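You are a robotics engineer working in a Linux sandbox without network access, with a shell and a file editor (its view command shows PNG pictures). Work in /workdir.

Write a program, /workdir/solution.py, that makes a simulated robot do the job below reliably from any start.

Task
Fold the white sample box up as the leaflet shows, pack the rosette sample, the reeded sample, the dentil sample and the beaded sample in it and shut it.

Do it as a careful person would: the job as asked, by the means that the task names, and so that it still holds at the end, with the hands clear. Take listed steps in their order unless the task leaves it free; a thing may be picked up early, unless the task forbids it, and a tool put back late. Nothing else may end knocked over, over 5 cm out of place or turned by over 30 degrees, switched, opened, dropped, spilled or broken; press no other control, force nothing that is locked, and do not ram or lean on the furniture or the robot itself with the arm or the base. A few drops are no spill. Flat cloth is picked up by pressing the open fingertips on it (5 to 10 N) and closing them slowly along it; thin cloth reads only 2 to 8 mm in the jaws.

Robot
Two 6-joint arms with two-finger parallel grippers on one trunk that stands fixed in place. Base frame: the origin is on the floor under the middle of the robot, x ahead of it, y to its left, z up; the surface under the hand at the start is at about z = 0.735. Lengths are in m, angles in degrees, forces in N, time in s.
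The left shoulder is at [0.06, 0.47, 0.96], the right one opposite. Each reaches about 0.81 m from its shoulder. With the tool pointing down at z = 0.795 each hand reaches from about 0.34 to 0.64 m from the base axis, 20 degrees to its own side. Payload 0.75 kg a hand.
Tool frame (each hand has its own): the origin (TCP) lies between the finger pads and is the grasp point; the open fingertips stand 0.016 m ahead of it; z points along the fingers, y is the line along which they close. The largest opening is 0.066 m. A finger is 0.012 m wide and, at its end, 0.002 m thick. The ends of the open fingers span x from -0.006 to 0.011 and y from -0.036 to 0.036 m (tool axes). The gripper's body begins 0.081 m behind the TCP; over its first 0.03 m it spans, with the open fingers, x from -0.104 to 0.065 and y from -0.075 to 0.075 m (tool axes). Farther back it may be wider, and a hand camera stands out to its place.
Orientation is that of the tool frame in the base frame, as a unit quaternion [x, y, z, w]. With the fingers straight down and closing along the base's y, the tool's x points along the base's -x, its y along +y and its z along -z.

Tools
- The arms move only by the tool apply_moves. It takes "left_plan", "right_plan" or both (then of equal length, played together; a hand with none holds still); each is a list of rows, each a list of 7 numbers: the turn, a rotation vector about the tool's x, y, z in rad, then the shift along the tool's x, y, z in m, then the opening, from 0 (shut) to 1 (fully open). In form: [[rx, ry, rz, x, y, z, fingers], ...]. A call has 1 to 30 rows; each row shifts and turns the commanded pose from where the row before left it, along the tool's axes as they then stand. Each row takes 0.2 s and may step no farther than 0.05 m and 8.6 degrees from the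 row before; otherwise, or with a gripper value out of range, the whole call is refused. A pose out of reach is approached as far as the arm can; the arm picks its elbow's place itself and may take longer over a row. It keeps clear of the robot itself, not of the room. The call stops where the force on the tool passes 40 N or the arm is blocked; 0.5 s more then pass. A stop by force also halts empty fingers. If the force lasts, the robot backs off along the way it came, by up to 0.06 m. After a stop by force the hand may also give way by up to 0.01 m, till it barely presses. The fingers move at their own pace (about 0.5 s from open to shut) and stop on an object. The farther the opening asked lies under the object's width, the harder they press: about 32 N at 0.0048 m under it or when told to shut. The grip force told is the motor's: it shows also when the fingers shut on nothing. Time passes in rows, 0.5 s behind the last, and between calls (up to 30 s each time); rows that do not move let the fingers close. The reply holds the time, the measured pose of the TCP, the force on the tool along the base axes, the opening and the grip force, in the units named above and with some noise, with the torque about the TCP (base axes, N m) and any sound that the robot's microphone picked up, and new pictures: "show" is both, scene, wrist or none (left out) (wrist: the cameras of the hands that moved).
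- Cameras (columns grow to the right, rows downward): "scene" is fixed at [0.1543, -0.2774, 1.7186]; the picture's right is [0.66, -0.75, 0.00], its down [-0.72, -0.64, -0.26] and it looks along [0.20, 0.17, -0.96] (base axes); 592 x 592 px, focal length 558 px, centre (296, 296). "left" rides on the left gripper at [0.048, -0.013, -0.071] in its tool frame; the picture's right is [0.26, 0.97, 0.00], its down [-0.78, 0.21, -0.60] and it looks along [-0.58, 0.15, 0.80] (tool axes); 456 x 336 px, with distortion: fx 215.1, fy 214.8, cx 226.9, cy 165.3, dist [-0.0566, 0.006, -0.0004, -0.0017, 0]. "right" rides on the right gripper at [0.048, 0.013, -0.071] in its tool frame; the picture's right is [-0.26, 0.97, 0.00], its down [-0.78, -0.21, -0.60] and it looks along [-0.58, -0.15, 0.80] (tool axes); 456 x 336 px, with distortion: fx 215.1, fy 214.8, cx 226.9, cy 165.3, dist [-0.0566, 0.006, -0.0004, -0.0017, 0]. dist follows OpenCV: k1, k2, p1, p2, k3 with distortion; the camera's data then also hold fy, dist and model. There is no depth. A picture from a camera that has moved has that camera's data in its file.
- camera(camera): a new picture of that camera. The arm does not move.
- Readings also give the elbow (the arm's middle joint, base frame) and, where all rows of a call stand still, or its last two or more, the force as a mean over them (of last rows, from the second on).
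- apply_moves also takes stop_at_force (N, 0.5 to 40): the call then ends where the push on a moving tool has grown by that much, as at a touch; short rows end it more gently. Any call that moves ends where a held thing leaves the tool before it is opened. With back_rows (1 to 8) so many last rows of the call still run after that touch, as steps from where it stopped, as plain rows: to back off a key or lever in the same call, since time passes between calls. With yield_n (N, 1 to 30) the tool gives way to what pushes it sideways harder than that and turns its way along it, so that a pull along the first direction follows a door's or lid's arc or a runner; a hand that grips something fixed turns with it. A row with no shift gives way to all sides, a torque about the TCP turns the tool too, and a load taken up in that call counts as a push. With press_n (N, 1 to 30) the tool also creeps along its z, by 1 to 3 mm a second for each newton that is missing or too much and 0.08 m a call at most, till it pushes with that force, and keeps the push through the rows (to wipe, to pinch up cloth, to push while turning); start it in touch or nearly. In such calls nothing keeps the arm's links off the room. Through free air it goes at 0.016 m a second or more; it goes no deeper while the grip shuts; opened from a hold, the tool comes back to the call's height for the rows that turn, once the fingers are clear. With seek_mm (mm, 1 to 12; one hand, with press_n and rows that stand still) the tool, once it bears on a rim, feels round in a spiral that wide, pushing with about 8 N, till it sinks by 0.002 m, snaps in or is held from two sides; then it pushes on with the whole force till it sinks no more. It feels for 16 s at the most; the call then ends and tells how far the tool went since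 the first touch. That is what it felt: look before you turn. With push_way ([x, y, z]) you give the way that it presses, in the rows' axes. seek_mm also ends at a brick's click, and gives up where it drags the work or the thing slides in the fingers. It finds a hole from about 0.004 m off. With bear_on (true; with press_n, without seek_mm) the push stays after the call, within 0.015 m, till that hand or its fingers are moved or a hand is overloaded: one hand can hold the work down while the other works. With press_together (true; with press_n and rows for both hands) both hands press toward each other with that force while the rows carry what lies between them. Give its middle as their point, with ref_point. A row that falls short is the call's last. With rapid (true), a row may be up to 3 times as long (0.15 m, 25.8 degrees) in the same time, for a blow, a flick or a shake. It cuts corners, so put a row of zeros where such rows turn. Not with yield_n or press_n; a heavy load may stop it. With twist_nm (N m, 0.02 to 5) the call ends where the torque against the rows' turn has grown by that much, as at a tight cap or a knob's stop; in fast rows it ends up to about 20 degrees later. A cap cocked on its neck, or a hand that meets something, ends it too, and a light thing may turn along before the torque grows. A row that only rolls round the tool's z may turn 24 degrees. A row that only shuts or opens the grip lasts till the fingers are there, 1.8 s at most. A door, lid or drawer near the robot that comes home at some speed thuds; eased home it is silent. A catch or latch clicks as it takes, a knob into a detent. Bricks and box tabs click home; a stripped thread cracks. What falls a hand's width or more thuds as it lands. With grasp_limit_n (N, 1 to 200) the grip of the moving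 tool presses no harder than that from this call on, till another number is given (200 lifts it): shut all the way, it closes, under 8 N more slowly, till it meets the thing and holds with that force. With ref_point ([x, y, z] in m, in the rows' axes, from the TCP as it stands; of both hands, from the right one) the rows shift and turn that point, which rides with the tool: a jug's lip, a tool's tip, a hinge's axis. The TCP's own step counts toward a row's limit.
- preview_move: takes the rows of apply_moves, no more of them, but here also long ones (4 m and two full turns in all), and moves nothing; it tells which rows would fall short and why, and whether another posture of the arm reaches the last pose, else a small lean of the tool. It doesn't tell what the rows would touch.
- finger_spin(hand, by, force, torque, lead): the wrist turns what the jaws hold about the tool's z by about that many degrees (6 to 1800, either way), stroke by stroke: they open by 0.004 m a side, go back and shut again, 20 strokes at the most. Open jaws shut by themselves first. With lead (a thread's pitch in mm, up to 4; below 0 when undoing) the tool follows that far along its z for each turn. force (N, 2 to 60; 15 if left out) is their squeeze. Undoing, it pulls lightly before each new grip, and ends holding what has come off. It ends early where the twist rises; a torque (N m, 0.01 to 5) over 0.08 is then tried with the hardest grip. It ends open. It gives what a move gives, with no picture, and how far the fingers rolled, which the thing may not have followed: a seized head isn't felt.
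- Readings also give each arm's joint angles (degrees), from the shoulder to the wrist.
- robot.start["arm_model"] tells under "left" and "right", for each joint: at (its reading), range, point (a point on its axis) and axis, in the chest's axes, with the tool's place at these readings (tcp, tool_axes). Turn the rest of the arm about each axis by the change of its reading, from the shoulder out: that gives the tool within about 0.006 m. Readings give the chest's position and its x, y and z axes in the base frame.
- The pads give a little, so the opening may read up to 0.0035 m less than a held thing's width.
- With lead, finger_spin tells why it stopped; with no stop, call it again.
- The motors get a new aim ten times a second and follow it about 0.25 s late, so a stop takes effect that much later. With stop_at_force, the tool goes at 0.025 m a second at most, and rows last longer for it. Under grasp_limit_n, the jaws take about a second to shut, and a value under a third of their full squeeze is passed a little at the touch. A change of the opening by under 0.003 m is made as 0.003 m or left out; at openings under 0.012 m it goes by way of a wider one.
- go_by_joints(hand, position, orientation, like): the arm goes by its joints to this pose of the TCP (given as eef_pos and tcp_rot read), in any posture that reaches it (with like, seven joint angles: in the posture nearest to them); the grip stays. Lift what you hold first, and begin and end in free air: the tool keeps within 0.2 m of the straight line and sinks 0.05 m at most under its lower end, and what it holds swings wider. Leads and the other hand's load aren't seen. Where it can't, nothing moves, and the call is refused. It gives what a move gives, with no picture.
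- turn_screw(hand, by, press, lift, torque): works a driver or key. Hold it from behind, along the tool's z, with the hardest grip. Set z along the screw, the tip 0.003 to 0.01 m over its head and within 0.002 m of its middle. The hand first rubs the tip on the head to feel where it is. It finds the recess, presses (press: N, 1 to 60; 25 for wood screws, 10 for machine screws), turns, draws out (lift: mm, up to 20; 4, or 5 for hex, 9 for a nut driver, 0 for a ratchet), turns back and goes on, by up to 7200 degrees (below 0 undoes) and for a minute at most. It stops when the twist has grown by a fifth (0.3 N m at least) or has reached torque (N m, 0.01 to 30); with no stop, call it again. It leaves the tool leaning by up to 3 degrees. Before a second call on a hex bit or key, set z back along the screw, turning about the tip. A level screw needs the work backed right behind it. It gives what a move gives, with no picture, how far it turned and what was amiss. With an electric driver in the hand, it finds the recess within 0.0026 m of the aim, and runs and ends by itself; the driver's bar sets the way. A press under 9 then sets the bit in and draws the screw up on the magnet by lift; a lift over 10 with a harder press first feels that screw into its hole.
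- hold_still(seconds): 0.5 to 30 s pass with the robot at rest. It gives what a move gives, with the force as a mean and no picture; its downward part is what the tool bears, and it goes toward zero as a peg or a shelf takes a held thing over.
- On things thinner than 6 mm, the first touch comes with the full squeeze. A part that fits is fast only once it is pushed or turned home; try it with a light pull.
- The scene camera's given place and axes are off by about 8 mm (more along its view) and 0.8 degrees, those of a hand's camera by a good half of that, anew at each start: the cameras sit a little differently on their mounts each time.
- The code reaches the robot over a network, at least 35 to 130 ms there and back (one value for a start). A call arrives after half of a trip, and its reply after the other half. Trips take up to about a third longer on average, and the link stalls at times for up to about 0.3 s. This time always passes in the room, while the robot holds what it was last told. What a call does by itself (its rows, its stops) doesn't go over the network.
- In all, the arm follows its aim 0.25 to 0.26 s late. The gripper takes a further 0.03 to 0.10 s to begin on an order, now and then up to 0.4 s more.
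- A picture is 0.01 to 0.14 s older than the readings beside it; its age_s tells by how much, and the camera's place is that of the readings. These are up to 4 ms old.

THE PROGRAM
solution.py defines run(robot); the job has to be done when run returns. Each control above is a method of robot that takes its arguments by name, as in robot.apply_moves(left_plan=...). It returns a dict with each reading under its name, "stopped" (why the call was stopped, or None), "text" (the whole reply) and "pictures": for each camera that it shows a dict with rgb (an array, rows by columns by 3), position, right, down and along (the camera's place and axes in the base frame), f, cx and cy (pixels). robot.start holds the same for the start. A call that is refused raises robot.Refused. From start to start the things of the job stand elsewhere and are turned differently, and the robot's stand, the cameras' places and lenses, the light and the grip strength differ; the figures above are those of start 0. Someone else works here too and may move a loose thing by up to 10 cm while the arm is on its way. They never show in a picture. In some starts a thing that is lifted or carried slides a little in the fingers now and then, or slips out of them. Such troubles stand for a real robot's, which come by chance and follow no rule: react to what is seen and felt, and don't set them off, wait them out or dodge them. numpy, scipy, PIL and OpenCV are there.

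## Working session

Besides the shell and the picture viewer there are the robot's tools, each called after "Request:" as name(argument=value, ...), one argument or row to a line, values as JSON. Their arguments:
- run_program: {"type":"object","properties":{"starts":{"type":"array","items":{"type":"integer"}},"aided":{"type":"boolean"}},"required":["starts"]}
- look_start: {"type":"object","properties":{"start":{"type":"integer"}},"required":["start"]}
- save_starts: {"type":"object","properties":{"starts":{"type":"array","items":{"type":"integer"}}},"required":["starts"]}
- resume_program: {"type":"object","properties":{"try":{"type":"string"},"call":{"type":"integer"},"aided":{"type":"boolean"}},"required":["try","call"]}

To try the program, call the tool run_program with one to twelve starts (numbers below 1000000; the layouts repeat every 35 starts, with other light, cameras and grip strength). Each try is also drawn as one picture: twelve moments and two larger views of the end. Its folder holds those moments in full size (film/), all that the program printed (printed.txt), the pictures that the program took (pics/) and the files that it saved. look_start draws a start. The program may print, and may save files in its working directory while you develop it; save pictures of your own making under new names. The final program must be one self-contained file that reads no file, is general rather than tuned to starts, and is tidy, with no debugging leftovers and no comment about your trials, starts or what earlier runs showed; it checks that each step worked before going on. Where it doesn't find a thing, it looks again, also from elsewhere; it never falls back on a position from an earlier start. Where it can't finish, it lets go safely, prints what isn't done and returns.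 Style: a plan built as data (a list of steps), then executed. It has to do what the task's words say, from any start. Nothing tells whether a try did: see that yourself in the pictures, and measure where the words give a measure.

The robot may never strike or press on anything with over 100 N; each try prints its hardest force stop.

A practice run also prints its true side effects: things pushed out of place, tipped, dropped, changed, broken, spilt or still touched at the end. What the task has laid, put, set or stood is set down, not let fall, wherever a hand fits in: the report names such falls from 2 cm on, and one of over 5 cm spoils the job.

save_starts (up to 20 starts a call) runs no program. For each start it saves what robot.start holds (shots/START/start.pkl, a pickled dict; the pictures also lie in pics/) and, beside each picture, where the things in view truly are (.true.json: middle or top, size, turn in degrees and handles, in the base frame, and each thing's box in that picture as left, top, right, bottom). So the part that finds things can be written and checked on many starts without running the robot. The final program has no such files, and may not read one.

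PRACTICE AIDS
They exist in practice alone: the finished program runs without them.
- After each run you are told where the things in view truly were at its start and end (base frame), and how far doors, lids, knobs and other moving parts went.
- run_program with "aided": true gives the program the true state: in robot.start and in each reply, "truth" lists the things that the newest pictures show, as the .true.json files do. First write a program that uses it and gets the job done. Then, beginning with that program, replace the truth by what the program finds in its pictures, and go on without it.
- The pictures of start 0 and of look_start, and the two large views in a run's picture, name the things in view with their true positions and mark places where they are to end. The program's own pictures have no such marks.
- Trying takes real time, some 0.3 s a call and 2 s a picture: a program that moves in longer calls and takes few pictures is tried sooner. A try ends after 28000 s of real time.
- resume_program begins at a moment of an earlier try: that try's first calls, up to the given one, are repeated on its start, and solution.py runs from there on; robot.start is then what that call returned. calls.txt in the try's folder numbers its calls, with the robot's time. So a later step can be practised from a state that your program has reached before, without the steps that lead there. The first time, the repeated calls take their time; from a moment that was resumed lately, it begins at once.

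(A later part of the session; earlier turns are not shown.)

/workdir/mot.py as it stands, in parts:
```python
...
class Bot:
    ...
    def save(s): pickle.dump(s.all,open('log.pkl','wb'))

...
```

Request:
run_program(
  starts=[55,56,57,58,59,60,61,62,63,64],
  aided=true,
)

```text
start 55: the program ran to its end; ended at 1761 s after 872 calls; force stops 0; side effects: none; picture: runs/053_start55/film.png
truly, at the start (base frame, m): white sample box middle [0.365, 0.241, 0.736], turned 144.0 degrees; rosette sample middle [0.395, -0.203, 0.748], turned 13.0 degrees; white sample box inside top [0.364, 0.24, 0.738], turned 144.0 degrees; reeded sample middle [0.483, -0.182, 0.748], turned 17.0 degrees; dentil sample middle [0.376, -0.121, 0.748], turned 8.0 degrees; beaded sample middle [0.464, -0.101, 0.748], turned 16.0 degrees; sample tray middle [0.429, -0.152, 0.741], turned 13.0 degrees; white sample box back wall middle [0.309, 0.164, 0.736], turned to -0.0 degrees (shut 90.0, open 0.0); white sample box lid middle [0.257, 0.091, 0.736], turned to -0.0 degrees (shut 90.0, open 0.0); white sample box left back ear middle [0.403, 0.097, 0.736], turned to 0.0 degrees (shut 90.0, open 0.0); white sample box left lid wing middle [0.34, 0.027, 0.736], turned to 0.0 degrees (shut 90.0, open 0.0); white sample box left side middle [0.459, 0.174, 0.736], turned to 0.0 degrees (shut 90.0, open 0.0); white sample box right back ear middle [0.217, 0.232, 0.736], turned to 0.0 degrees (shut 90.0, open 0.0); white sample box lid flap middle [0.207, 0.022, 0.736], turned to 0.0 degrees (shut 90.0, open 0.0); white sample box right lid wing middle [0.17, 0.15, 0.736], turned to 0.0 degrees (shut 90.0, open 0.0); white sample box right side middle [0.272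, 0.309, 0.736], turned to 0.0 degrees (shut 90.0, open 0.0)
truly, at the end (base frame, m): white sample box back wall middle [0.348, 0.151, 0.76], turned to 87.3 degrees (shut 90.0, open 0.0); white sample box lid middle [0.348, 0.085, 0.784], turned to 92.6 degrees (shut 90.0, open 0.0); sample tray middle [0.436, -0.157, 0.741], turned 13.0 degrees; white sample box left side middle [0.256, 0.079, 0.76], turned to 89.2 degrees (shut 90.0, open 0.0); white sample box right lid wing middle [0.435, 0.082, 0.766], turned to 88.2 degrees (shut 90.0, open 0.0); white sample box right side middle [0.44, 0.077, 0.76], turned to 89.2 degrees (shut 90.0, open 0.0); white sample box wall top middle [0.347, 0.01, 0.784], turned to 85.3 degrees (shut 90.0, open 0.0); white sample box inner wall middle [0.347, 0.013, 0.761], turned to 93.8 degrees (shut 90.0, open 0.0); white sample box front wall middle [0.347, 0.006, 0.76], turned to 89.4 degrees (shut 90.0, open 0.0)
truly, parts that move: white sample box back wall turns from 90 (shut) to 0 (open) degrees: -0 at the start, -0.7 to 90.6 on the way, 87.3 at the end; white sample box lid turns from 90 (shut) to 0 (open) degrees: -0 at the start, -4.3 to 92.7 on the way, 92.6 at the end; white sample box left back ear turns from 90 (shut) to 0 (open) degrees: 0 at the start, -26.4 to 146.5 on the way, 89.4 at the end; white sample box left lid wing turns from 90 (shut) to 0 (open) degrees: 0 at the start, 0 to 150 on the way, 88.5 at the end; white sample box left side turns from 90 (shut) to 0 (open) degrees: 0 at the start, 0 to 145.6 on the way, 89.2 at the end; white sample box right back ear turns from 90 (shut) to 0 (open) degrees: 0 at the start, -24.2 to 145.9 on the way, 89.4 at the end; white sample box lid flap turns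 from 90 (shut) to 0 (open) degrees: 0 at the start, -23.1 to 98.7 on the way, 86.9 at the end; white sample box right lid wing turns from 90 (shut) to 0 (open) degrees: 0 at the start, 0 to 149.6 on the way, 88.2 at the end
done

start 56: the program ran to its end; ended at 1679 s after 795 calls; force stops 0; side effects: none; picture: runs/053_start56/film.png
truly, at the start (base frame, m): white sample box middle [0.319, 0.192, 0.736], turned -100.0 degrees; rosette sample middle [0.353, -0.097, 0.748], turned -58.0 degrees; white sample box inside top [0.321, 0.192, 0.738], turned -100.0 degrees; reeded sample middle [0.401, -0.173, 0.748], turned -54.0 degrees; dentil sample middle [0.424, -0.052, 0.748], turned -63.0 degrees; beaded sample middle [0.472, -0.128, 0.748], turned -55.0 degrees; sample tray middle [0.413, -0.112, 0.741], turned -58.0 degrees; white sample box back wall middle [0.413, 0.176, 0.736], turned to -0.0 degrees (shut 90.0, open 0.0); white sample box left back ear middle [0.432, 0.289, 0.736], turned to 0.0 degrees (shut 90.0, open 0.0); white sample box right back ear middle [0.392, 0.063, 0.736], turned to 0.0 degrees (shut 90.0, open 0.0); white sample box left side middle [0.339, 0.306, 0.736], turned to 0.0 degrees (shut 90.0, open 0.0); white sample box lid middle [0.501, 0.16, 0.736], turned to 0.0 degrees (shut 90.0, open 0.0); white sample box right side middle [0.299, 0.079, 0.736], turned to 0.0 degrees (shut 90.0, open 0.0); white sample box front wall middle [0.225, 0.209, 0.736], turned to -0.0 degrees (shut 90.0, open 0.0); white sample box left lid wing middle [0.523, 0.262, 0.736], turned to 0.0 degrees (shut 90.0, open 0.0); white sample box right lid wing middle [0.486, 0.056, 0.736], turned to 0.0 degrees (shut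 90.0, open 0.0)
truly, at the end (base frame, m): white sample box back wall middle [0.352, 0.192, 0.76], turned to 87.3 degrees (shut 90.0, open 0.0); white sample box left back ear middle [0.286, 0.19, 0.76], turned to 89.4 degrees (shut 90.0, open 0.0); white sample box lid middle [0.35, 0.127, 0.783], turned to 92.8 degrees (shut 90.0, open 0.0); white sample box left lid wing middle [0.262, 0.126, 0.766], turned to 88.2 degrees (shut 90.0, open 0.0); white sample box left side middle [0.258, 0.122, 0.76], turned to 89.2 degrees (shut 90.0, open 0.0); white sample box right side middle [0.442, 0.117, 0.76], turned to 89.2 degrees (shut 90.0, open 0.0); sample tray middle [0.412, -0.115, 0.741], turned -58.0 degrees; white sample box wall top middle [0.348, 0.051, 0.784], turned to 86.3 degrees (shut 90.0, open 0.0); white sample box inner wall middle [0.348, 0.055, 0.761], turned to 92.9 degrees (shut 90.0, open 0.0); white sample box front wall middle [0.348, 0.048, 0.76], turned to 89.4 degrees (shut 90.0, open 0.0)
truly, parts that move: white sample box back wall turns from 90 (shut) to 0 (open) degrees: -0 at the start, -0.9 to 90.6 on the way, 87.3 at the end; white sample box left back ear turns from 90 (shut) to 0 (open) degrees: 0 at the start, -23.5 to 146.2 on the way, 89.4 at the end; white sample box right back ear turns from 90 (shut) to 0 (open) degrees: 0 at the start, -28.5 to 145.4 on the way, 89.4 at the end; white sample box left side turns from 90 (shut) to 0 (open) degrees: 0 at the start, 0 to 144.7 on the way, 89.2 at the end; white sample box lid turns from 90 (shut) to 0 (open) degrees: 0 at the start, -3.9 to 92.8 on the way, 92.8 at the end; white sample box right side turns from 90 (shut) to 0 (open) degrees: 0 at the start, 0 to 147.1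 on the way, 89.2 at the end; white sample box front wall turns from 90 (shut) to 0 (open) degrees: -0 at the start, -1.5 to 90.6 on the way, 89.4 at the end; white sample box left lid wing turns from 90 (shut) to 0 (open) degrees: 0 at the start, 0 to 148.6 on the way, 88.2 at the end
done

start 57: the program ran to its end; ended at 1781 s after 844 calls; force stops 1, the hardest at 40 N; side effects: none; picture: runs/053_start57/film.png
truly, at the start (base frame, m): white sample box middle [0.294, 0.191, 0.736], turned -96.0 degrees; rosette sample middle [0.34, -0.202, 0.748], turned -3.0 degrees; white sample box inside top [0.296, 0.191, 0.738], turned -96.0 degrees; reeded sample middle [0.43, -0.207, 0.748], turned 1.0 degrees; dentil sample middle [0.344, -0.118, 0.748], turned -8.0 degrees; beaded sample middle [0.434, -0.123, 0.748], turned 0.0 degrees; sample tray middle [0.387, -0.163, 0.741], turned -3.0 degrees; white sample box right back ear middle [0.376, 0.067, 0.736], turned to 0.0 degrees (shut 90.0, open 0.0); white sample box right side middle [0.282, 0.077, 0.736], turned to 0.0 degrees (shut 90.0, open 0.0); white sample box right front ear middle [0.185, 0.087, 0.736], turned to -0.0 degrees (shut 90.0, open 0.0); white sample box right lid wing middle [0.47, 0.067, 0.736], turned to 0.0 degrees (shut 90.0, open 0.0); white sample box front wall middle [0.199, 0.201, 0.736], turned to -0.0 degrees (shut 90.0, open 0.0); white sample box back wall middle [0.389, 0.181, 0.736], turned to -0.0 degrees (shut 90.0, open 0.0); white sample box wall top middle [0.173, 0.204, 0.736], turned to -0.0 degrees (shut 90.0, open 0.0); white sample box inner wall middle [0.146, 0.207, 0.736], turned to 0.0 degrees (shut 90.0, open 0.0); white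 sample box lid middle [0.478, 0.172, 0.736], turned to 0.0 degrees (shut 90.0, open 0.0)
truly, at the end (base frame, m): white sample box inside top [0.353, 0.072, 0.738], turned 0.0 degrees; white sample box back wall middle [0.352, 0.143, 0.76], turned to 87.5 degrees (shut 90.0, open 0.0); sample tray middle [0.391, -0.168, 0.741], turned -3.0 degrees; white sample box lid middle [0.353, 0.077, 0.78], turned to 95.3 degrees (shut 90.0, open 0.0); white sample box left lid wing middle [0.265, 0.074, 0.762], turned to 88.0 degrees (shut 90.0, open 0.0); white sample box left side middle [0.261, 0.069, 0.76], turned to 89.7 degrees (shut 90.0, open 0.0); white sample box right side middle [0.445, 0.071, 0.76], turned to 89.7 degrees (shut 90.0, open 0.0); white sample box wall top middle [0.354, 0.002, 0.784], turned to 88.9 degrees (shut 90.0, open 0.0); white sample box lid flap middle [0.354, 0.01, 0.758], turned to 84.3 degrees (shut 90.0, open 0.0); white sample box inner wall middle [0.354, 0.005, 0.761], turned to 90.3 degrees (shut 90.0, open 0.0); white sample box front wall middle [0.354, -0.002, 0.76], turned to 89.4 degrees (shut 90.0, open 0.0)
truly, parts that move: white sample box right back ear turns from 90 (shut) to 0 (open) degrees: 0 at the start, -25.9 to 148.9 on the way, 89.4 at the end; white sample box right side turns from 90 (shut) to 0 (open) degrees: 0 at the start, 0 to 145.7 on the way, 89.7 at the end; white sample box right front ear turns from 90 (shut) to 0 (open) degrees: -0 at the start, -25.9 to 148 on the way, 89.6 at the end; white sample box right lid wing turns from 90 (shut) to 0 (open) degrees: 0 at the start, 0 to 150.2 on the way, 88.5 at the end; white sample box front wall turns from 90 (shut) to 0 (open) degrees: -0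 at the start, -0.5 to 90.5 on the way, 89.4 at the end; white sample box back wall turns from 90 (shut) to 0 (open) degrees: -0 at the start, -0.4 to 90.5 on the way, 87.5 at the end; white sample box wall top turns from 90 (shut) to 0 (open) degrees: -0 at the start, -0.7 to 97.2 on the way, 88.9 at the end; white sample box inner wall turns from 90 (shut) to 0 (open) degrees: 0 at the start, 0 to 109.3 on the way, 90.3 at the end
make room for the tray: stopped in row 1 (right hand): the force on the tool passed its limit at 40 N (the readings are from after the stop); the commanded pose is now the measured one
done

start 58: the program ran to its end; ended at 1630 s after 778 calls; force stops 0; side effects: none; picture: runs/053_start58/film.png
truly, at the start (base frame, m): white sample box middle [0.369, 0.241, 0.736], turned -46.0 degrees; rosette sample middle [0.409, -0.187, 0.748], turned 103.0 degrees; white sample box inside top [0.37, 0.242, 0.738], turned -46.0 degrees; reeded sample middle [0.389, -0.099, 0.748], turned 107.0 degrees; dentil sample middle [0.328, -0.206, 0.748], turned 98.0 degrees; beaded sample middle [0.307, -0.119, 0.748], turned 106.0 degrees; white sample box front wall middle [0.301, 0.174, 0.736], turned to -0.0 degrees (shut 90.0, open 0.0); white sample box wall top middle [0.281, 0.155, 0.736], turned to -0.0 degrees (shut 90.0, open 0.0); white sample box inner wall middle [0.263, 0.137, 0.736], turned to 0.0 degrees (shut 90.0, open 0.0); white sample box right front ear middle [0.379, 0.09, 0.736], turned to -0.0 degrees (shut 90.0, open 0.0); white sample box right side middle [0.449, 0.158, 0.736], turned to 0.0 degrees (shut 90.0, open 0.0); white sample box left front ear middle [0.219, 0.255, 0.736], turned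 to -0.0 degrees (shut 90.0, open 0.0); white sample box left side middle [0.289, 0.323, 0.736], turned to 0.0 degrees (shut 90.0, open 0.0); white sample box back wall middle [0.437, 0.307, 0.736], turned to -0.0 degrees (shut 90.0, open 0.0); sample tray middle [0.358, -0.153, 0.741], turned 103.0 degrees; white sample box right back ear middle [0.517, 0.224, 0.736], turned to 0.0 degrees (shut 90.0, open 0.0)
truly, at the end (base frame, m): white sample box back wall middle [0.363, 0.149, 0.76], turned to 87.3 degrees (shut 90.0, open 0.0); sample tray middle [0.367, -0.158, 0.741], turned 103.0 degrees; white sample box lid middle [0.361, 0.083, 0.783], turned to 92.8 degrees (shut 90.0, open 0.0); white sample box left lid wing middle [0.274, 0.083, 0.766], turned to 88.9 degrees (shut 90.0, open 0.0); white sample box left side middle [0.269, 0.079, 0.76], turned to 89.6 degrees (shut 90.0, open 0.0); white sample box right side middle [0.453, 0.074, 0.76], turned to 89.6 degrees (shut 90.0, open 0.0); white sample box wall top middle [0.359, 0.008, 0.783], turned to 93.5 degrees (shut 90.0, open 0.0); white sample box lid flap middle [0.36, 0.016, 0.764], turned to 86.7 degrees (shut 90.0, open 0.0); white sample box inner wall middle [0.359, 0.012, 0.76], turned to 85.7 degrees (shut 90.0, open 0.0); white sample box front wall middle [0.359, 0.004, 0.76], turned to 89.4 degrees (shut 90.0, open 0.0)
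truly, parts that move: white sample box front wall turns from 90 (shut) to 0 (open) degrees: -0 at the start, -2.1 to 90.1 on the way, 89.4 at the end; white sample box wall top turns from 90 (shut) to 0 (open) degrees: -0 at the start, -0.1 to 97.3 on the way, 93.5 at the end; white sample box inner wall turns from 90 (shut) to 0 (open) degrees: 0 at the start, 0 to 109 on the way, 85.7 at the end; white sample box right front ear turns from 90 (shut) to 0 (open) degrees: -0 at the start, -33.2 to 146.2 on the way, 89.6 at the end; white sample box right side turns from 90 (shut) to 0 (open) degrees: 0 at the start, 0 to 147.9 on the way, 89.6 at the end; white sample box left front ear turns from 90 (shut) to 0 (open) degrees: -0 at the start, -21.1 to 146.7 on the way, 89.6 at the end; white sample box left side turns from 90 (shut) to 0 (open) degrees: 0 at the start, 0 to 143.4 on the way, 89.6 at the end; white sample box back wall turns from 90 (shut) to 0 (open) degrees: -0 at the start, -1.6 to 90.6 on the way, 87.3 at the end
done

start 59: the program ran to its end; ended at 1678 s after 771 calls; force stops 0; side effects: none; picture: runs/053_start59/film.png
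truly, at the start (base frame, m): white sample box middle [0.372, 0.086, 0.736], turned -26.0 degrees; rosette sample middle [0.297, -0.297, 0.748], turned -24.0 degrees; white sample box inside top [0.373, 0.088, 0.738], turned -26.0 degrees; reeded sample middle [0.379, -0.334, 0.748], turned -20.0 degrees; dentil sample middle [0.331, -0.22, 0.748], turned -29.0 degrees; beaded sample middle [0.413, -0.257, 0.748], turned -21.0 degrees; white sample box front wall middle [0.331, 0.001, 0.736], turned to -0.0 degrees (shut 90.0, open 0.0); white sample box wall top middle [0.319, -0.024, 0.736], turned to -0.0 degrees (shut 90.0, open 0.0); white sample box inner wall middle [0.307, -0.047, 0.736], turned to 0.0 degrees (shut 90.0, open 0.0); sample tray middle [0.355, -0.277, 0.741], turned -24.0 degrees; white sample box left front ear middle [0.226, 0.049, 0.736], turned to -0.0 degrees (shut 90.0, open 0.0); white sample box left side middle [0.269, 0.137, 0.736], turned to 0.0 degrees (shut 90.0, open 0.0); white sample box right front ear middle [0.433, -0.052, 0.736], turned to -0.0 degrees (shut 90.0, open 0.0); white sample box right side middle [0.476, 0.036, 0.736], turned to 0.0 degrees (shut 90.0, open 0.0); white sample box back wall middle [0.414, 0.172, 0.736], turned to -0.0 degrees (shut 90.0, open 0.0); white sample box left back ear middle [0.311, 0.222, 0.736], turned to 0.0 degrees (shut 90.0, open 0.0)
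truly, at the end (base frame, m): white sample box middle [0.354, -0.047, 0.736], turned -1.0 degrees; rosette sample middle [0.309, -0.013, 0.747], turned 19.0 degrees; white sample box inside top [0.354, -0.045, 0.738], turned -1.0 degrees; reeded sample middle [0.402, -0.015, 0.747], turned 88.0 degrees; dentil sample middle [0.307, -0.068, 0.747], turned 89.0 degrees; beaded sample middle [0.359, -0.068, 0.747], turned 89.0 degrees; sample tray middle [0.358, -0.279, 0.741], turned -25.0 degrees; white sample box wall top middle [0.352, -0.115, 0.784], turned to 85.3 degrees (shut 90.0, open 0.0); white sample box front wall middle [0.352, -0.118, 0.76], turned to 89.4 degrees (shut 90.0, open 0.0); white sample box inner wall middle [0.352, -0.111, 0.761], turned to 93.9 degrees (shut 90.0, open 0.0); white sample box lid flap middle [0.352, -0.107, 0.764], turned to 86.6 degrees (shut 90.0, open 0.0); white sample box left front ear middle [0.29, -0.114, 0.76], turned to 89.6 degrees (shut 90.0, open 0.0); white sample box lid middle [0.354, -0.039, 0.783], turned to 92.9 degrees (shut 90.0, open 0.0); white sample box left lid wing middle [0.266, -0.041, 0.766], turned to 88.5 degrees (shut 90.0, open 0.0); white sample box left side middle [0.262, -0.045, 0.76], turned to 89.4 degrees (shut 90.0, open 0.0); white sample box back wall middle [0.355, 0.026, 0.76], turned to 87.3 degrees (shut 90.0, open 0.0)
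truly, parts that move: white sample box front wall turns from 90 (shut) to 0 (open) degrees: -0 at the start, -2.1 to 90.6 on the way, 89.4 at the end; white sample box wall top turns from 90 (shut) to 0 (open) degrees: -0 at the start, -3.4 to 89.2 on the way, 85.3 at the end; white sample box inner wall turns from 90 (shut) to 0 (open) degrees: 0 at the start, 0 to 134.3 on the way, 93.9 at the end; white sample box left front ear turns from 90 (shut) to 0 (open) degrees: -0 at the start, -40.4 to 146.2 on the way, 89.6 at the end; white sample box left side turns from 90 (shut) to 0 (open) degrees: 0 at the start, 0 to 149.5 on the way, 89.4 at the end; white sample box right front ear turns from 90 (shut) to 0 (open) degrees: -0 at the start, -31 to 145.1 on the way, 89.6 at the end; white sample box right side turns from 90 (shut) to 0 (open) degrees: 0 at the start, 0 to 147.4 on the way, 89.5 at the end; white sample box back wall turns from 90 (shut) to 0 (open) degrees: -0 at the start, -0.9 to 90.5 on the way, 87.3 at the end
done

start 60: the program ran to its end; ended at 1675 s after 805 calls; force stops 0; side effects: none; picture: runs/053_start60/film.png
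truly, at the start (base frame, m): white sample box middle [0.368, 0.043, 0.736], turned -11.0 degrees; rosette sample middle [0.357, -0.321, 0.748], turned 11.0 degrees; white sample box inside top [0.368, 0.045, 0.738], turned -11.0 degrees; reeded sample middle [0.446, -0.304, 0.748], turned 15.0 degrees; dentil sample middle [0.342, -0.238, 0.748], turned 6.0 degrees; beaded sample middle [0.43, -0.221, 0.748], turned 14.0 degrees; sample tray middle [0.394, -0.271, 0.741], turned 11.0 degrees; white sample box left side middle [0.255, 0.065, 0.736], turned to 0.0 degrees (shut 90.0, open 0.0); white sample box left front ear middle [0.236, -0.03, 0.736], turned to -0.0 degrees (shut 90.0, open 0.0); white sample box front wall middle [0.35, -0.05, 0.736], turned to -0.0 degrees (shut 90.0, open 0.0); white sample box left back ear middle [0.273, 0.158, 0.736], turned to 0.0 degrees (shut 90.0, open 0.0); white sample box wall top middle [0.344, -0.077, 0.736], turned to -0.0 degrees (shut 90.0, open 0.0); white sample box back wall middle [0.386, 0.137, 0.736], turned to -0.0 degrees (shut 90.0, open 0.0); white sample box inner wall middle [0.339, -0.102, 0.736], turned to 0.0 degrees (shut 90.0, open 0.0); white sample box right side middle [0.481, 0.021, 0.736], turned to 0.0 degrees (shut 90.0, open 0.0); white sample box left lid wing middle [0.301, 0.248, 0.736], turned to 0.0 degrees (shut 90.0, open 0.0)
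truly, at the end (base frame, m): white sample box middle [0.348, -0.041, 0.736], turned -2.0 degrees; rosette sample middle [0.304, -0.004, 0.747], turned 54.0 degrees; white sample box inside top [0.348, -0.039, 0.738], turned -2.0 degrees; reeded sample middle [0.396, -0.009, 0.747], turned 88.0 degrees; dentil sample middle [0.301, -0.063, 0.747], turned 88.0 degrees; beaded sample middle [0.355, -0.065, 0.747], turned 88.0 degrees; sample tray middle [0.392, -0.277, 0.741], turned 10.0 degrees; white sample box wall top middle [0.346, -0.109, 0.784], turned to 86.8 degrees (shut 90.0, open 0.0); white sample box front wall middle [0.346, -0.113, 0.76], turned to 89.4 degrees (shut 90.0, open 0.0); white sample box inner wall middle [0.346, -0.105, 0.761], turned to 92.3 degrees (shut 90.0, open 0.0); white sample box lid flap middle [0.346, -0.101, 0.764], turned to 86.8 degrees (shut 90.0, open 0.0); white sample box left front ear middle [0.283, -0.107, 0.76], turned to 89.6 degrees (shut 90.0, open 0.0); white sample box lid middle [0.348, -0.034, 0.783], turned to 92.8 degrees (shut 90.0, open 0.0); white sample box back wall middle [0.35, 0.032, 0.76], turned to 87.3 degrees (shut 90.0, open 0.0); white sample box left back ear middle [0.285, 0.03, 0.76], turned to 89.4 degrees (shut 90.0, open 0.0); white sample box left lid wing middle [0.26, -0.034, 0.766], turned to 88.2 degrees (shut 90.0, open 0.0)
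truly, parts that move: white sample box left side turns from 90 (shut) to 0 (open) degrees: 0 at the start, 0 to 144.6 on the way, 89.2 at the end; white sample box left front ear turns from 90 (shut) to 0 (open) degrees: -0 at the start, -24 to 146 on the way, 89.6 at the end; white sample box front wall turns from 90 (shut) to 0 (open) degrees: -0 at the start, -1 to 90.6 on the way, 89.4 at the end; white sample box left back ear turns from 90 (shut) to 0 (open) degrees: 0 at the start, -23.9 to 146.6 on the way, 89.4 at the end; white sample box wall top turns from 90 (shut) to 0 (open) degrees: -0 at the start, -0.5 to 89.8 on the way, 86.8 at the end; white sample box back wall turns from 90 (shut) to 0 (open) degrees: -0 at the start, -1.2 to 90.6 on the way, 87.3 at the end; white sample box inner wall turns from 90 (shut) to 0 (open) degrees: 0 at the start, 0 to 126.9 on the way, 92.3 at the end; white sample box right side turns from 90 (shut) to 0 (open) degrees: 0 at the start, 0 to 145.7 on the way, 89.2 at the end
done

start 61: the program ran to its end; ended at 1695 s after 802 calls; force stops 0; side effects: none; picture: runs/053_start61/film.png
truly, at the start (base frame, m): white sample box middle [0.322, 0.071, 0.736], turned -53.0 degrees; rosette sample middle [0.362, -0.261, 0.748], turned -55.0 degrees; white sample box inside top [0.323, 0.072, 0.738], turned -53.0 degrees; reeded sample middle [0.413, -0.335, 0.748], turned -51.0 degrees; dentil sample middle [0.431, -0.213, 0.748], turned -60.0 degrees; beaded sample middle [0.482, -0.287, 0.748], turned -52.0 degrees; sample tray middle [0.422, -0.274, 0.741], turned -55.0 degrees; white sample box front wall middle [0.246, 0.014, 0.736], turned to -0.0 degrees (shut 90.0, open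 0.0); white sample box wall top middle [0.224, -0.002, 0.736], turned to -0.0 degrees (shut 90.0, open 0.0); white sample box right front ear middle [0.313, -0.08, 0.736], turned to -0.0 degrees (shut 90.0, open 0.0); white sample box inner wall middle [0.203, -0.018, 0.736], turned to 0.0 degrees (shut 90.0, open 0.0); white sample box right side middle [0.391, -0.021, 0.736], turned to 0.0 degrees (shut 90.0, open 0.0); white sample box left front ear middle [0.175, 0.105, 0.736], turned to -0.0 degrees (shut 90.0, open 0.0); white sample box left side middle [0.253, 0.163, 0.736], turned to 0.0 degrees (shut 90.0, open 0.0); white sample box back wall middle [0.398, 0.128, 0.736], turned to -0.0 degrees (shut 90.0, open 0.0); white sample box right back ear middle [0.467, 0.036, 0.736], turned to 0.0 degrees (shut 90.0, open 0.0)
truly, at the end (base frame, m): white sample box middle [0.347, -0.044, 0.736], turned 1.0 degrees; rosette sample middle [0.303, -0.008, 0.747], turned -10.0 degrees; white sample box inside top [0.347, -0.043, 0.738], turned 1.0 degrees; reeded sample middle [0.393, -0.015, 0.747], turned -89.0 degrees; dentil sample middle [0.302, -0.065, 0.747], turned -89.0 degrees; beaded sample middle [0.352, -0.068, 0.747], turned -89.0 degrees; sample tray middle [0.42, -0.277, 0.741], turned -55.0 degrees; white sample box wall top middle [0.348, -0.113, 0.784], turned to 85.8 degrees (shut 90.0, open 0.0); white sample box front wall middle [0.348, -0.116, 0.76], turned to 89.4 degrees (shut 90.0, open 0.0); white sample box inner wall middle [0.348, -0.109, 0.761], turned to 93.4 degrees (shut 90.0, open 0.0); white sample box lid flap middle [0.348, -0.105, 0.765], turned to 86.9 degrees (shut 90.0, open 0.0); white sample box left front ear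 middle [0.286, -0.114, 0.76], turned to 89.6 degrees (shut 90.0, open 0.0); white sample box lid middle [0.347, -0.037, 0.784], turned to 92.6 degrees (shut 90.0, open 0.0); white sample box left lid wing middle [0.26, -0.042, 0.766], turned to 89.5 degrees (shut 90.0, open 0.0); white sample box left side middle [0.255, -0.046, 0.76], turned to 89.2 degrees (shut 90.0, open 0.0); white sample box right lid wing middle [0.435, -0.039, 0.766], turned to 88.9 degrees (shut 90.0, open 0.0)
truly, parts that move: white sample box front wall turns from 90 (shut) to 0 (open) degrees: -0 at the start, -1.8 to 90.7 on the way, 89.4 at the end; white sample box wall top turns from 90 (shut) to 0 (open) degrees: -0 at the start, -0.3 to 89.5 on the way, 85.8 at the end; white sample box right front ear turns from 90 (shut) to 0 (open) degrees: -0 at the start, -27.3 to 146.8 on the way, 89.6 at the end; white sample box inner wall turns from 90 (shut) to 0 (open) degrees: 0 at the start, 0 to 137.9 on the way, 93.4 at the end; white sample box right side turns from 90 (shut) to 0 (open) degrees: 0 at the start, 0 to 145.9 on the way, 89.4 at the end; white sample box left front ear turns from 90 (shut) to 0 (open) degrees: -0 at the start, -25.4 to 145.7 on the way, 89.6 at the end; white sample box left side turns from 90 (shut) to 0 (open) degrees: 0 at the start, 0 to 145.2 on the way, 89.2 at the end; white sample box back wall turns from 90 (shut) to 0 (open) degrees: -0 at the start, -0.9 to 90.6 on the way, 87.3 at the end
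done

start 62: the program ran to its end; ended at 1539 s after 720 calls; force stops 0; side effects: none; picture: runs/053_start62/film.png
truly, at the start (base frame, m): white sample box middle [0.302, 0.226, 0.736], turned -88.0 degrees; rosette sample middle [0.404, -0.022, 0.748], turned -135.0 degrees; white sample box inside top [0.304, 0.226, 0.738], turned -88.0 degrees; reeded sample middle [0.34, -0.086, 0.748], turned -131.0 degrees; dentil sample middle [0.463, -0.082, 0.748], turned -140.0 degrees; beaded sample middle [0.4, -0.145, 0.748], turned -132.0 degrees; white sample box back wall middle [0.397, 0.23, 0.736], turned to -0.0 degrees (shut 90.0, open 0.0); white sample box left back ear middle [0.392, 0.345, 0.736], turned to 0.0 degrees (shut 90.0, open 0.0); white sample box lid middle [0.487, 0.234, 0.736], turned to 0.0 degrees (shut 90.0, open 0.0); white sample box left side middle [0.297, 0.341, 0.736], turned to 0.0 degrees (shut 90.0, open 0.0); white sample box left lid wing middle [0.486, 0.338, 0.736], turned to 0.0 degrees (shut 90.0, open 0.0); white sample box right back ear middle [0.402, 0.115, 0.736], turned to 0.0 degrees (shut 90.0, open 0.0); white sample box right lid wing middle [0.495, 0.129, 0.736], turned to 0.0 degrees (shut 90.0, open 0.0); white sample box right side middle [0.307, 0.111, 0.736], turned to 0.0 degrees (shut 90.0, open 0.0); white sample box lid flap middle [0.573, 0.237, 0.736], turned to 0.0 degrees (shut 90.0, open 0.0); white sample box front wall middle [0.207, 0.222, 0.736], turned to -0.0 degrees (shut 90.0, open 0.0)
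truly, at the end (base frame, m): white sample box back wall middle [0.348, 0.22, 0.76], turned to 87.3 degrees (shut 90.0, open 0.0); white sample box lid middle [0.347, 0.155, 0.784], turned to 92.7 degrees (shut 90.0, open 0.0); white sample box left side middle [0.255, 0.15, 0.76], turned to 89.2 degrees (shut 90.0, open 0.0); white sample box right side middle [0.438, 0.146, 0.76], turned to 89.2 degrees (shut 90.0, open 0.0); white sample box wall top middle [0.345, 0.079, 0.784], turned to 86.7 degrees (shut 90.0, open 0.0); white sample box inner wall middle [0.345, 0.083, 0.761], turned to 92.5 degrees (shut 90.0, open 0.0); white sample box front wall middle [0.345, 0.076, 0.76], turned to 89.4 degrees (shut 90.0, open 0.0); sample tray middle [0.405, -0.09, 0.741], turned -136.0 degrees
truly, parts that move: white sample box back wall turns from 90 (shut) to 0 (open) degrees: -0 at the start, -1.2 to 90.5 on the way, 87.3 at the end; white sample box left back ear turns from 90 (shut) to 0 (open) degrees: 0 at the start, -27.9 to 145.8 on the way, 89.4 at the end; white sample box lid turns from 90 (shut) to 0 (open) degrees: 0 at the start, -1.9 to 92.7 on the way, 92.7 at the end; white sample box left side turns from 90 (shut) to 0 (open) degrees: 0 at the start, 0 to 146.5 on the way, 89.2 at the end; white sample box left lid wing turns from 90 (shut) to 0 (open) degrees: 0 at the start, 0 to 149.9 on the way, 88.6 at the end; white sample box right back ear turns from 90 (shut) to 0 (open) degrees: 0 at the start, -31.2 to 147.6 on the way, 89.4 at the end; white sample box right lid wing turns from 90 (shut) to 0 (open) degrees: 0 at the start, 0 to 150.4 on the way, 88.8 at the end; white sample box right side turns from 90 (shut) to 0 (open) degrees: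 0 at the start, 0 to 147.4 on the way, 89.2 at the end
done

start 63: the program crashed; ended at 47 s after 23 calls; force stops 0; side effects: none; picture: runs/053_start63/film.png
truly, at the start (base frame, m): white sample box middle [0.432, 0.167, 0.736], turned -9.0 degrees; rosette sample middle [0.441, -0.24, 0.748], turned 92.0 degrees; white sample box inside top [0.432, 0.169, 0.738], turned -9.0 degrees; reeded sample middle [0.439, -0.15, 0.748], turned 96.0 degrees; dentil sample middle [0.357, -0.242, 0.748], turned 87.0 degrees; beaded sample middle [0.355, -0.152, 0.748], turned 95.0 degrees; white sample box left front ear middle [0.303, 0.089, 0.736], turned to -0.0 degrees (shut 90.0, open 0.0); white sample box front wall middle [0.417, 0.073, 0.736], turned to -0.0 degrees (shut 90.0, open 0.0); white sample box wall top middle [0.413, 0.047, 0.736], turned to -0.0 degrees (shut 90.0, open 0.0); white sample box inner wall middle [0.409, 0.021, 0.736], turned to 0.0 degrees (shut 90.0, open 0.0); white sample box left side middle [0.318, 0.185, 0.736], turned to 0.0 degrees (shut 90.0, open 0.0); sample tray middle [0.398, -0.196, 0.741], turned 92.0 degrees; white sample box left back ear middle [0.333, 0.278, 0.736], turned to 0.0 degrees (shut 90.0, open 0.0); white sample box right front ear middle [0.531, 0.054, 0.736], turned to -0.0 degrees (shut 90.0, open 0.0); white sample box back wall middle [0.446, 0.262, 0.736], turned to -0.0 degrees (shut 90.0, open 0.0); white sample box right side middle [0.546, 0.15, 0.736], turned to 0.0 degrees (shut 90.0, open 0.0)
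truly, at the end (base frame, m): white sample box middle [0.432, 0.167, 0.736], turned -9.0 degrees; rosette sample middle [0.441, -0.24, 0.748], turned 92.0 degrees; white sample box inside top [0.432, 0.169, 0.738], turned -9.0 degrees; reeded sample middle [0.439, -0.15, 0.748], turned 96.0 degrees; dentil sample middle [0.357, -0.242, 0.748], turned 87.0 degrees; beaded sample middle [0.355, -0.152, 0.748], turned 95.0 degrees; white sample box left back ear middle [0.333, 0.278, 0.736], turned to 0.0 degrees (shut 90.0, open 0.0); white sample box left lid wing middle [0.357, 0.369, 0.736], turned to 0.0 degrees (shut 90.0, open 0.0); sample tray middle [0.398, -0.196, 0.741], turned 92.0 degrees; white sample box left side middle [0.318, 0.185, 0.736], turned to 0.0 degrees (shut 90.0, open 0.0); white sample box back wall middle [0.446, 0.262, 0.736], turned to -0.0 degrees (shut 90.0, open 0.0); white sample box lid middle [0.46, 0.35, 0.736], turned to 0.0 degrees (shut 90.0, open 0.0); white sample box lid flap middle [0.473, 0.435, 0.736], turned to 0.0 degrees (shut 90.0, open 0.0); white sample box left front ear middle [0.303, 0.089, 0.736], turned to -0.0 degrees (shut 90.0, open 0.0); white sample box right back ear middle [0.56, 0.243, 0.736], turned to 0.0 degrees (shut 90.0, open 0.0); white sample box right lid wing middle [0.564, 0.337, 0.736], turned to 0.0 degrees (shut 90.0, open 0.0)
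truly, parts that move: white sample box left front ear turns from 90 (shut) to 0 (open) degrees: -0 at the start, -0 to -0 on the way, -0 at the end; white sample box front wall turns from 90 (shut) to 0 (open) degrees: -0 at the start, -0 to -0 on the way, -0 at the end; white sample box wall top turns from 90 (shut) to 0 (open) degrees: -0 at the start, -0 to -0 on the way, -0 at the end; white sample box inner wall turns from 90 (shut) to 0 (open) degrees: 0 at the start, 0 to 0 on the way, 0 at the end; white sample box left side turns from 90 (shut) to 0 (open) degrees: 0 at the start, 0 to 0 on the way, 0 at the end; white sample box left back ear turns from 90 (shut) to 0 (open) degrees: 0 at the start, 0 to 0 on the way, 0 at the end; white sample box right front ear turns from 90 (shut) to 0 (open) degrees: -0 at the start, -0 to -0 on the way, -0 at the end; white sample box back wall turns from 90 (shut) to 0 (open) degrees: -0 at the start, -0 to -0 on the way, -0 at the end
  diff_b_a = subtract(b, a)
Traceback (most recent call last):
  File "solution.py", line 3, in run
    def run(robot): devrun.go(robot,cheat=False)
                    ~~~~~~~~~^^^^^^^^^^^^^^^^^^^
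  File "/workdir/devrun.py", line 105, in go
    if M.attempt(job,step): i+=1; continue
       ~~~~~~~~~^^^^^^^^^^
  File "/workdir/runs/053_start63/main_used.py", line 1767, in attempt
    step.action(job, *step.arguments)
    ~~~~~~~~~~~^^^^^^^^^^^^^^^^^^^^^^
  File "/workdir/runs/053_start63/main_used.py", line 1266, in survey
    self.calibrate(6)
    ~~~~~~~~~~~~~~^^^
  File "/workdir/devrun.py", line 85, in calibrate
    try: ca(s,n)
         ~~^^^^^
  File "/workdir/runs/053_start63/main_used.py", line 1033, in calibrate
    self.box = box
               ^^^
UnboundLocalError: cannot access local variable 'box' where it is not associated with a value

start 64: the program ran to its end; ended at 1683 s after 793 calls; force stops 0; side effects: none; picture: runs/053_start64/film.png
truly, at the start (base frame, m): white sample box middle [0.362, 0.154, 0.736], turned -126.0 degrees; rosette sample middle [0.508, -0.191, 0.748], turned -172.0 degrees; white sample box inside top [0.363, 0.153, 0.738], turned -126.0 degrees; reeded sample middle [0.419, -0.203, 0.748], turned -168.0 degrees; dentil sample middle [0.519, -0.275, 0.748], turned -177.0 degrees; beaded sample middle [0.43, -0.286, 0.748], turned -169.0 degrees; white sample box right back ear middle [0.372, 0.005, 0.736], turned to 0.0 degrees (shut 90.0, open 0.0); white sample box right side middle [0.295, 0.06, 0.736], turned to 0.0 degrees (shut 90.0, open 0.0); sample tray middle [0.469, -0.239, 0.741], turned -172.0 degrees; white sample box back wall middle [0.439, 0.098, 0.736], turned to -0.0 degrees (shut 90.0, open 0.0); white sample box right lid wing middle [0.453, -0.041, 0.736], turned to 0.0 degrees (shut 90.0, open 0.0); white sample box lid middle [0.512, 0.045, 0.736], turned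 to 0.0 degrees (shut 90.0, open 0.0); white sample box right front ear middle [0.216, 0.117, 0.736], turned to -0.0 degrees (shut 90.0, open 0.0); white sample box front wall middle [0.285, 0.209, 0.736], turned to -0.0 degrees (shut 90.0, open 0.0); white sample box wall top middle [0.263, 0.225, 0.736], turned to -0.0 degrees (shut 90.0, open 0.0); white sample box left back ear middle [0.506, 0.192, 0.736], turned to 0.0 degrees (shut 90.0, open 0.0)
truly, at the end (base frame, m): white sample box middle [0.351, -0.006, 0.736], turned 1.0 degrees; rosette sample middle [0.305, 0.028, 0.747], turned -127.0 degrees; white sample box inside top [0.35, -0.004, 0.738], turned 1.0 degrees; reeded sample middle [0.398, 0.028, 0.747], turned -90.0 degrees; dentil sample middle [0.305, -0.028, 0.747], turned -89.0 degrees; beaded sample middle [0.357, -0.028, 0.747], turned -88.0 degrees; sample tray middle [0.468, -0.244, 0.741], turned -173.0 degrees; white sample box wall top middle [0.351, -0.075, 0.784], turned to 86.8 degrees (shut 90.0, open 0.0); white sample box front wall middle [0.351, -0.078, 0.76], turned to 89.4 degrees (shut 90.0, open 0.0); white sample box inner wall middle [0.351, -0.071, 0.761], turned to 92.4 degrees (shut 90.0, open 0.0); white sample box left front ear middle [0.289, -0.075, 0.76], turned to 89.6 degrees (shut 90.0, open 0.0); white sample box lid flap middle [0.351, -0.066, 0.765], turned to 87.1 degrees (shut 90.0, open 0.0); white sample box back wall middle [0.35, 0.067, 0.76], turned to 87.3 degrees (shut 90.0, open 0.0); white sample box left back ear middle [0.284, 0.062, 0.76], turned to 89.4 degrees (shut 90.0, open 0.0); white sample box right back ear middle [0.415, 0.063, 0.76], turned to 89.4 degrees (shut 90.0, open 0.0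); white sample box lid middle [0.35, 0.001, 0.784], turned to 92.5 degrees (shut 90.0, open 0.0)
truly, parts that move: white sample box right back ear turns from 90 (shut) to 0 (open) degrees: 0 at the start, -26.1 to 147.1 on the way, 89.4 at the end; white sample box right side turns from 90 (shut) to 0 (open) degrees: 0 at the start, 0 to 145.3 on the way, 89.2 at the end; white sample box back wall turns from 90 (shut) to 0 (open) degrees: -0 at the start, -0.7 to 90.5 on the way, 87.3 at the end; white sample box right lid wing turns from 90 (shut) to 0 (open) degrees: 0 at the start, 0 to 150.6 on the way, 88.8 at the end; white sample box lid turns from 90 (shut) to 0 (open) degrees: 0 at the start, -1.3 to 92.5 on the way, 92.5 at the end; white sample box right front ear turns from 90 (shut) to 0 (open) degrees: -0 at the start, -26.1 to 146.6 on the way, 89.6 at the end; white sample box front wall turns from 90 (shut) to 0 (open) degrees: -0 at the start, -1.6 to 90.7 on the way, 89.4 at the end; white sample box wall top turns from 90 (shut) to 0 (open) degrees: -0 at the start, -2.3 to 89.3 on the way, 86.8 at the end
done
```

```bash
cd /workdir; cut -c1-200 runs/053_start63/log.txt | sed -E 's/ (ros|ree|den|bea)=[^ ]*//g' | head -30; ls runs/053_start63/pics | head -20; echo; awk '/^== 26/{f=1} f' runs/053_start57/log.txt | sed -E 's/ (ros|ree|den|bea)=[^ ]*//g' | cut -c1-220 | head -40
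```

```text
== 0 find the blank and calibrate the arms call 0 t0 real0
1 survey>start:403 | @=0.432,0.167,-9 tray=0.398,-0.196,0.741,92
2 survey>start:403 | 
4 calibrate>picture>travel:360 L e[ 1.3 -0.1 -0.6] F[-10   4   1] op65.9/0 | 
5 survey>calibrate>picture:1008 | 
7 calibrate>picture>travel:360 L e[-0.4 -0.  -0.8] F[-14  -7   1] op65.9/0 | 
8 survey>calibrate>picture:1008 | 
10 calibrate>picture>travel:360 L e[ 0.4 -0.9 -0.2] F[ 9  8 -3] op65.9/0 | 
11 survey>calibrate>picture:1008 | 
13 calibrate>picture>travel:360 L e[-37.9  21.9 -33.5] F[-11  -3  -3] op65.9/0 | 
14 calibrate>picture>travel:360 L e[-2.4 -0.8 -3.4] F[-10  -1  -2] op65.9/0 | 
15 survey>calibrate>picture:1008 | 
17 calibrate>picture>travel:360 L e[-0.2  0.9 -1.2] F[3 0 3] op65.9/0 | 
18 survey>calibrate>picture:1008 | 
20 calibrate>picture>travel:360 L e[1.  1.  1.6] F[-18  21  -3] op65.9/0 | 
21 survey>calibrate>picture:1008 | 
23 park>park>travel:360 L e[0.2 0.2 0.1] F[10 -7  2] op65.9/0 | 
000_left.json
000_left.png
000_right.json
000_right.png
000_scene.json
000_scene.png
003_scene.json
003_scene.png
007_left.json
007_left.png
011_left.json
011_left.png
014_left.json
014_left.png
019_left.json
019_left.png
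023_left.json
023_left.png
027_left.json
027_left.png

== 26 make room for the tray call 784 t1638 real2624
785 view_of>picture>travel:360 R e[-1.2  0.4 -0.7] F[ -8 -13  -4] op65.8/0 | 
786 look>view_of>picture:1008 | 
  SEE 787 n341 a0.99 0.351,-0.057,-0.6  err[0.9 0.1 0.3]
788 push_box_away>approach>travel:360 R e[3.2 5.2 0.1] F[-8 -6  5] op65.8/0 | 
789 push_box_away>approach:366 R e[ 8.7 11.1 22.7] F[-14 -12  26] op64.7/0 | fw=90 @=0.352,-0.056,0
790 push_box_away>approach>settle:342 R e[ 9.5 11.3 22.8] F[-1 -1  1] op65.5/0 | @=0.353,-0.055,0 STOP stopped in row 1 (right hand): the force on the tool passed its limit at 40 N (the readings are from after the
791 recover>start:403 |
792 recover>park>travel:360 R e[-3.1  0.4 -0.1] F[ 3  0 -8] op65.8/0 | fw=89
793 recover>park>start:403 | 
TROUBLE
== 25 shut the box call 793 t1662 real2650
794 view_of>picture>travel:360 L e[ 0.8  3.7 -0.7] F[-13  17  -8] op66.1/0 | 
795 look>view_of>picture:1008 | 
797 view_of>picture>travel:360 L e[-1.8  1.   2.1] F[16 -9  3] op66.1/0 | 
798 look>view_of>picture:1008 | 
  SEE 799 n485 a0.98 0.354,-0.052,0.6 back wall=88 lid=95 err[ 1.2  0.5  0.4  0.5 -0.7]
800 shut>park>travel:360 L e[ 0.2  1.8 -1.2] F[11 -7  1] op66.1/0 | 
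801 shut>travel:360 R e[ 0.8 -0.2  0.4] F[2 2 5] op35.8/0 | 
802 shut>press_lid:1660 R e[-3.1  0.2 -0.3] F[ 0  1 16] op36.1/1 | fw=90
803 shut>press_lid:1661 | @=0.354,-0.054,0
804 shut>press_lid:1663 R e[1.3 0.6 1.5] F[ 0 -1 -7] op35.8/0 | fw=89
805 park>park>travel:360 R e[-2.7 -1.3  0.3] F[10  8 -1] op65.5/0 | 
806 shut>check_shut:1693 | 
807 view_of>picture>travel:360 R e[-1.  -0.1  1. ] F[-10 -15  -6] op65.5/0 | 
808 look>view_of>picture:1008 | 
810 view_of>picture>travel:360 R e[-2.1  0.7  1.5] F[14  8  0] op65.5/0 | 
811 look>view_of>picture:1008 | 
  SEE 812 n559 a0.99 0.354,-0.052,0.4 back wall=88 lid=95 err[ 0.3 -0.2  0.3  0.4 -0.7]
== 26 make room for the tray call 812 t1710 real2720
813 view_of>picture>travel:360 R e[-1.2 -0.2  1.5] F[ -8 -13  -4] op65.5/0 | 
814 look>view_of>picture:1008 | 
  SEE 815 n334 a1.00 0.355,-0.052,0.5  err[ 0.4 -0.4  0.4]
816 push_box_away>approach>travel:360 R e[ 0.8 -0.8 -0.9] F[-7 -5  5] op65.5/0 | 
817 push_box_away>approach:366 R e[ 1.8  1.9 -0.1] F[-6 -6  6] op65.5/0 | 
818 push_box_away>approach>settle:342 R e[ 3.   2.4 -0.3] F[ 8  5 -7] op65.5/0 | 
819 push_box_away>approach>settle:342 R e[ 0.2 -0.   0.8] F[ 9  6 -8] op65.5/0 | 
820 push_box_away:1710 R e[0.5 0.7 1.3] F[-8 -9  5] op65.5/0 | @=0.353,0.070,0
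821 view_of>picture>travel:360 R e[ 1.8 -0.1  1.1] F[ -9 -19  -6] op65.5/0 |
822 look>view_of>picture:1008 | 
```

```bash
cd /workdir; python3 - <<'E'
from PIL import Image
import glob
fs=['runs/053_start63/pics/003_scene.png']+sorted(glob.glob('runs/053_start63/pics/0[0-2]*_left.png'))[1:4]
W=Image.new('RGB',(592+456*2,672))
W.paste(Image.open(fs[0]),(0,0))
for i,f in enumerate(fs[1:]): W.paste(Image.open(f),(592+456*(i%2),336*(i//2)))
W.save('/tmp/s63.png')
E
cat dv.py | head -40
```

```text
"dev helpers for offline vision"
import pickle,json,glob,sys,time,numpy as np,cv2
import main as M
np.set_printoptions(precision=3,suppress=True,linewidth=170)
class Fake:
    def __init__(s,start): s.start=start
def labels(v):
    im=np.clip(v.colour*[163,124,79],0,255).astype(np.uint8); o=(im*.6).astype(np.uint8)
    o[v.card]+=np.uint8([0,0,100]); o[v.wood]+=np.uint8([0,60,0])
    for p in np.rint(v.edges).astype(int): o[p[1],p[0]]=(255,255,0)
    return o[...,::-1].copy()
def overlay(v,box,cam=None,sc=2,im=None):
    cam=cam or v.camera
    im=np.clip(v.colour*[163,124,79],0,255).astype(np.uint8)[...,::-1] if im is None else im
    im=cv2.resize(im,None,fx=sc,fy=sc,interpolation=cv2.INTER_CUBIC)
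    for p in np.rint((v.edges+.5)*sc-.5).astype(int): im[p[1],p[0]]=(0,255,255)
    for p in cam.silhouette(box)[1]: cv2.circle(im,tuple(int(x) for x in np.rint((p+.5)*sc-.5)),1,(255,0,0),-1)
    return im
def mosaic(ims,cols,out='/tmp/t.png',sc=1):
    H=max(i.shape[0] for i in ims);W=max(i.shape[1] for i in ims); m=np.zeros((-(-len(ims)//cols)*H,cols*W,3),np.uint8)
    for k,i in enumerate(ims): m[k//cols*H:k//cols*H+i.shape[0],k%cols*W:k%cols*W+i.shape[1]]=i
    cv2.imwrite(out,cv2.resize(m,None,fx=sc,fy=sc,interpolation=cv2.INTER_AREA))
def truth0(k):
    T={}
    for c in('scene','left','right'):
        for t in json.load(open(f'/workdir/shots/{k}/pics/000_{c}.true.json'))['things']: T[t['name']]=t
    return T
class FH:
    def __init__(s,k,side,joints,true,mount):
        s.arm=M.Arm(pickle.load(open(f'/workdir/shots/{k%35}/start.pkl','rb')),side); s.j=joints; s.true=s.arm.corrected(np.r_[true,np.zeros(6)]) if isinstance(true,np.ndarray) else true; s.mount=mount; s.side=side
    def joints(s): return s.j
def loadview(f):
    raw,h,T,fresh,*more=pickle.load(open(f,'rb')); k=int(f.split('start')[1].split('/')[0].split('_')[0])
    return M.View(raw,h and FH(k,*h)),T,fresh,more
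def loadviews(f):
    v,T,fresh,(bx,doubt,*more)=loadview(f); k=int(f.split('start')[1].split('/')[0].split('_')[0])
    return [M.View(raw,FH(k,*h)) for raw,h in (more[0] if more else [])]+[v],T,bx,doubt
def truebox(T,ang={}):
    t=T['box']; return M.Box(*t['centre'][:2],t['yaw'],{**ang,**{n:x['now'] for n,x in T.items() if 'now' in x}})
def rgb(v): return np.clip(v.colour*[163,124,79],0,255).astype(np.uint8)[...,::-1].copy()
```

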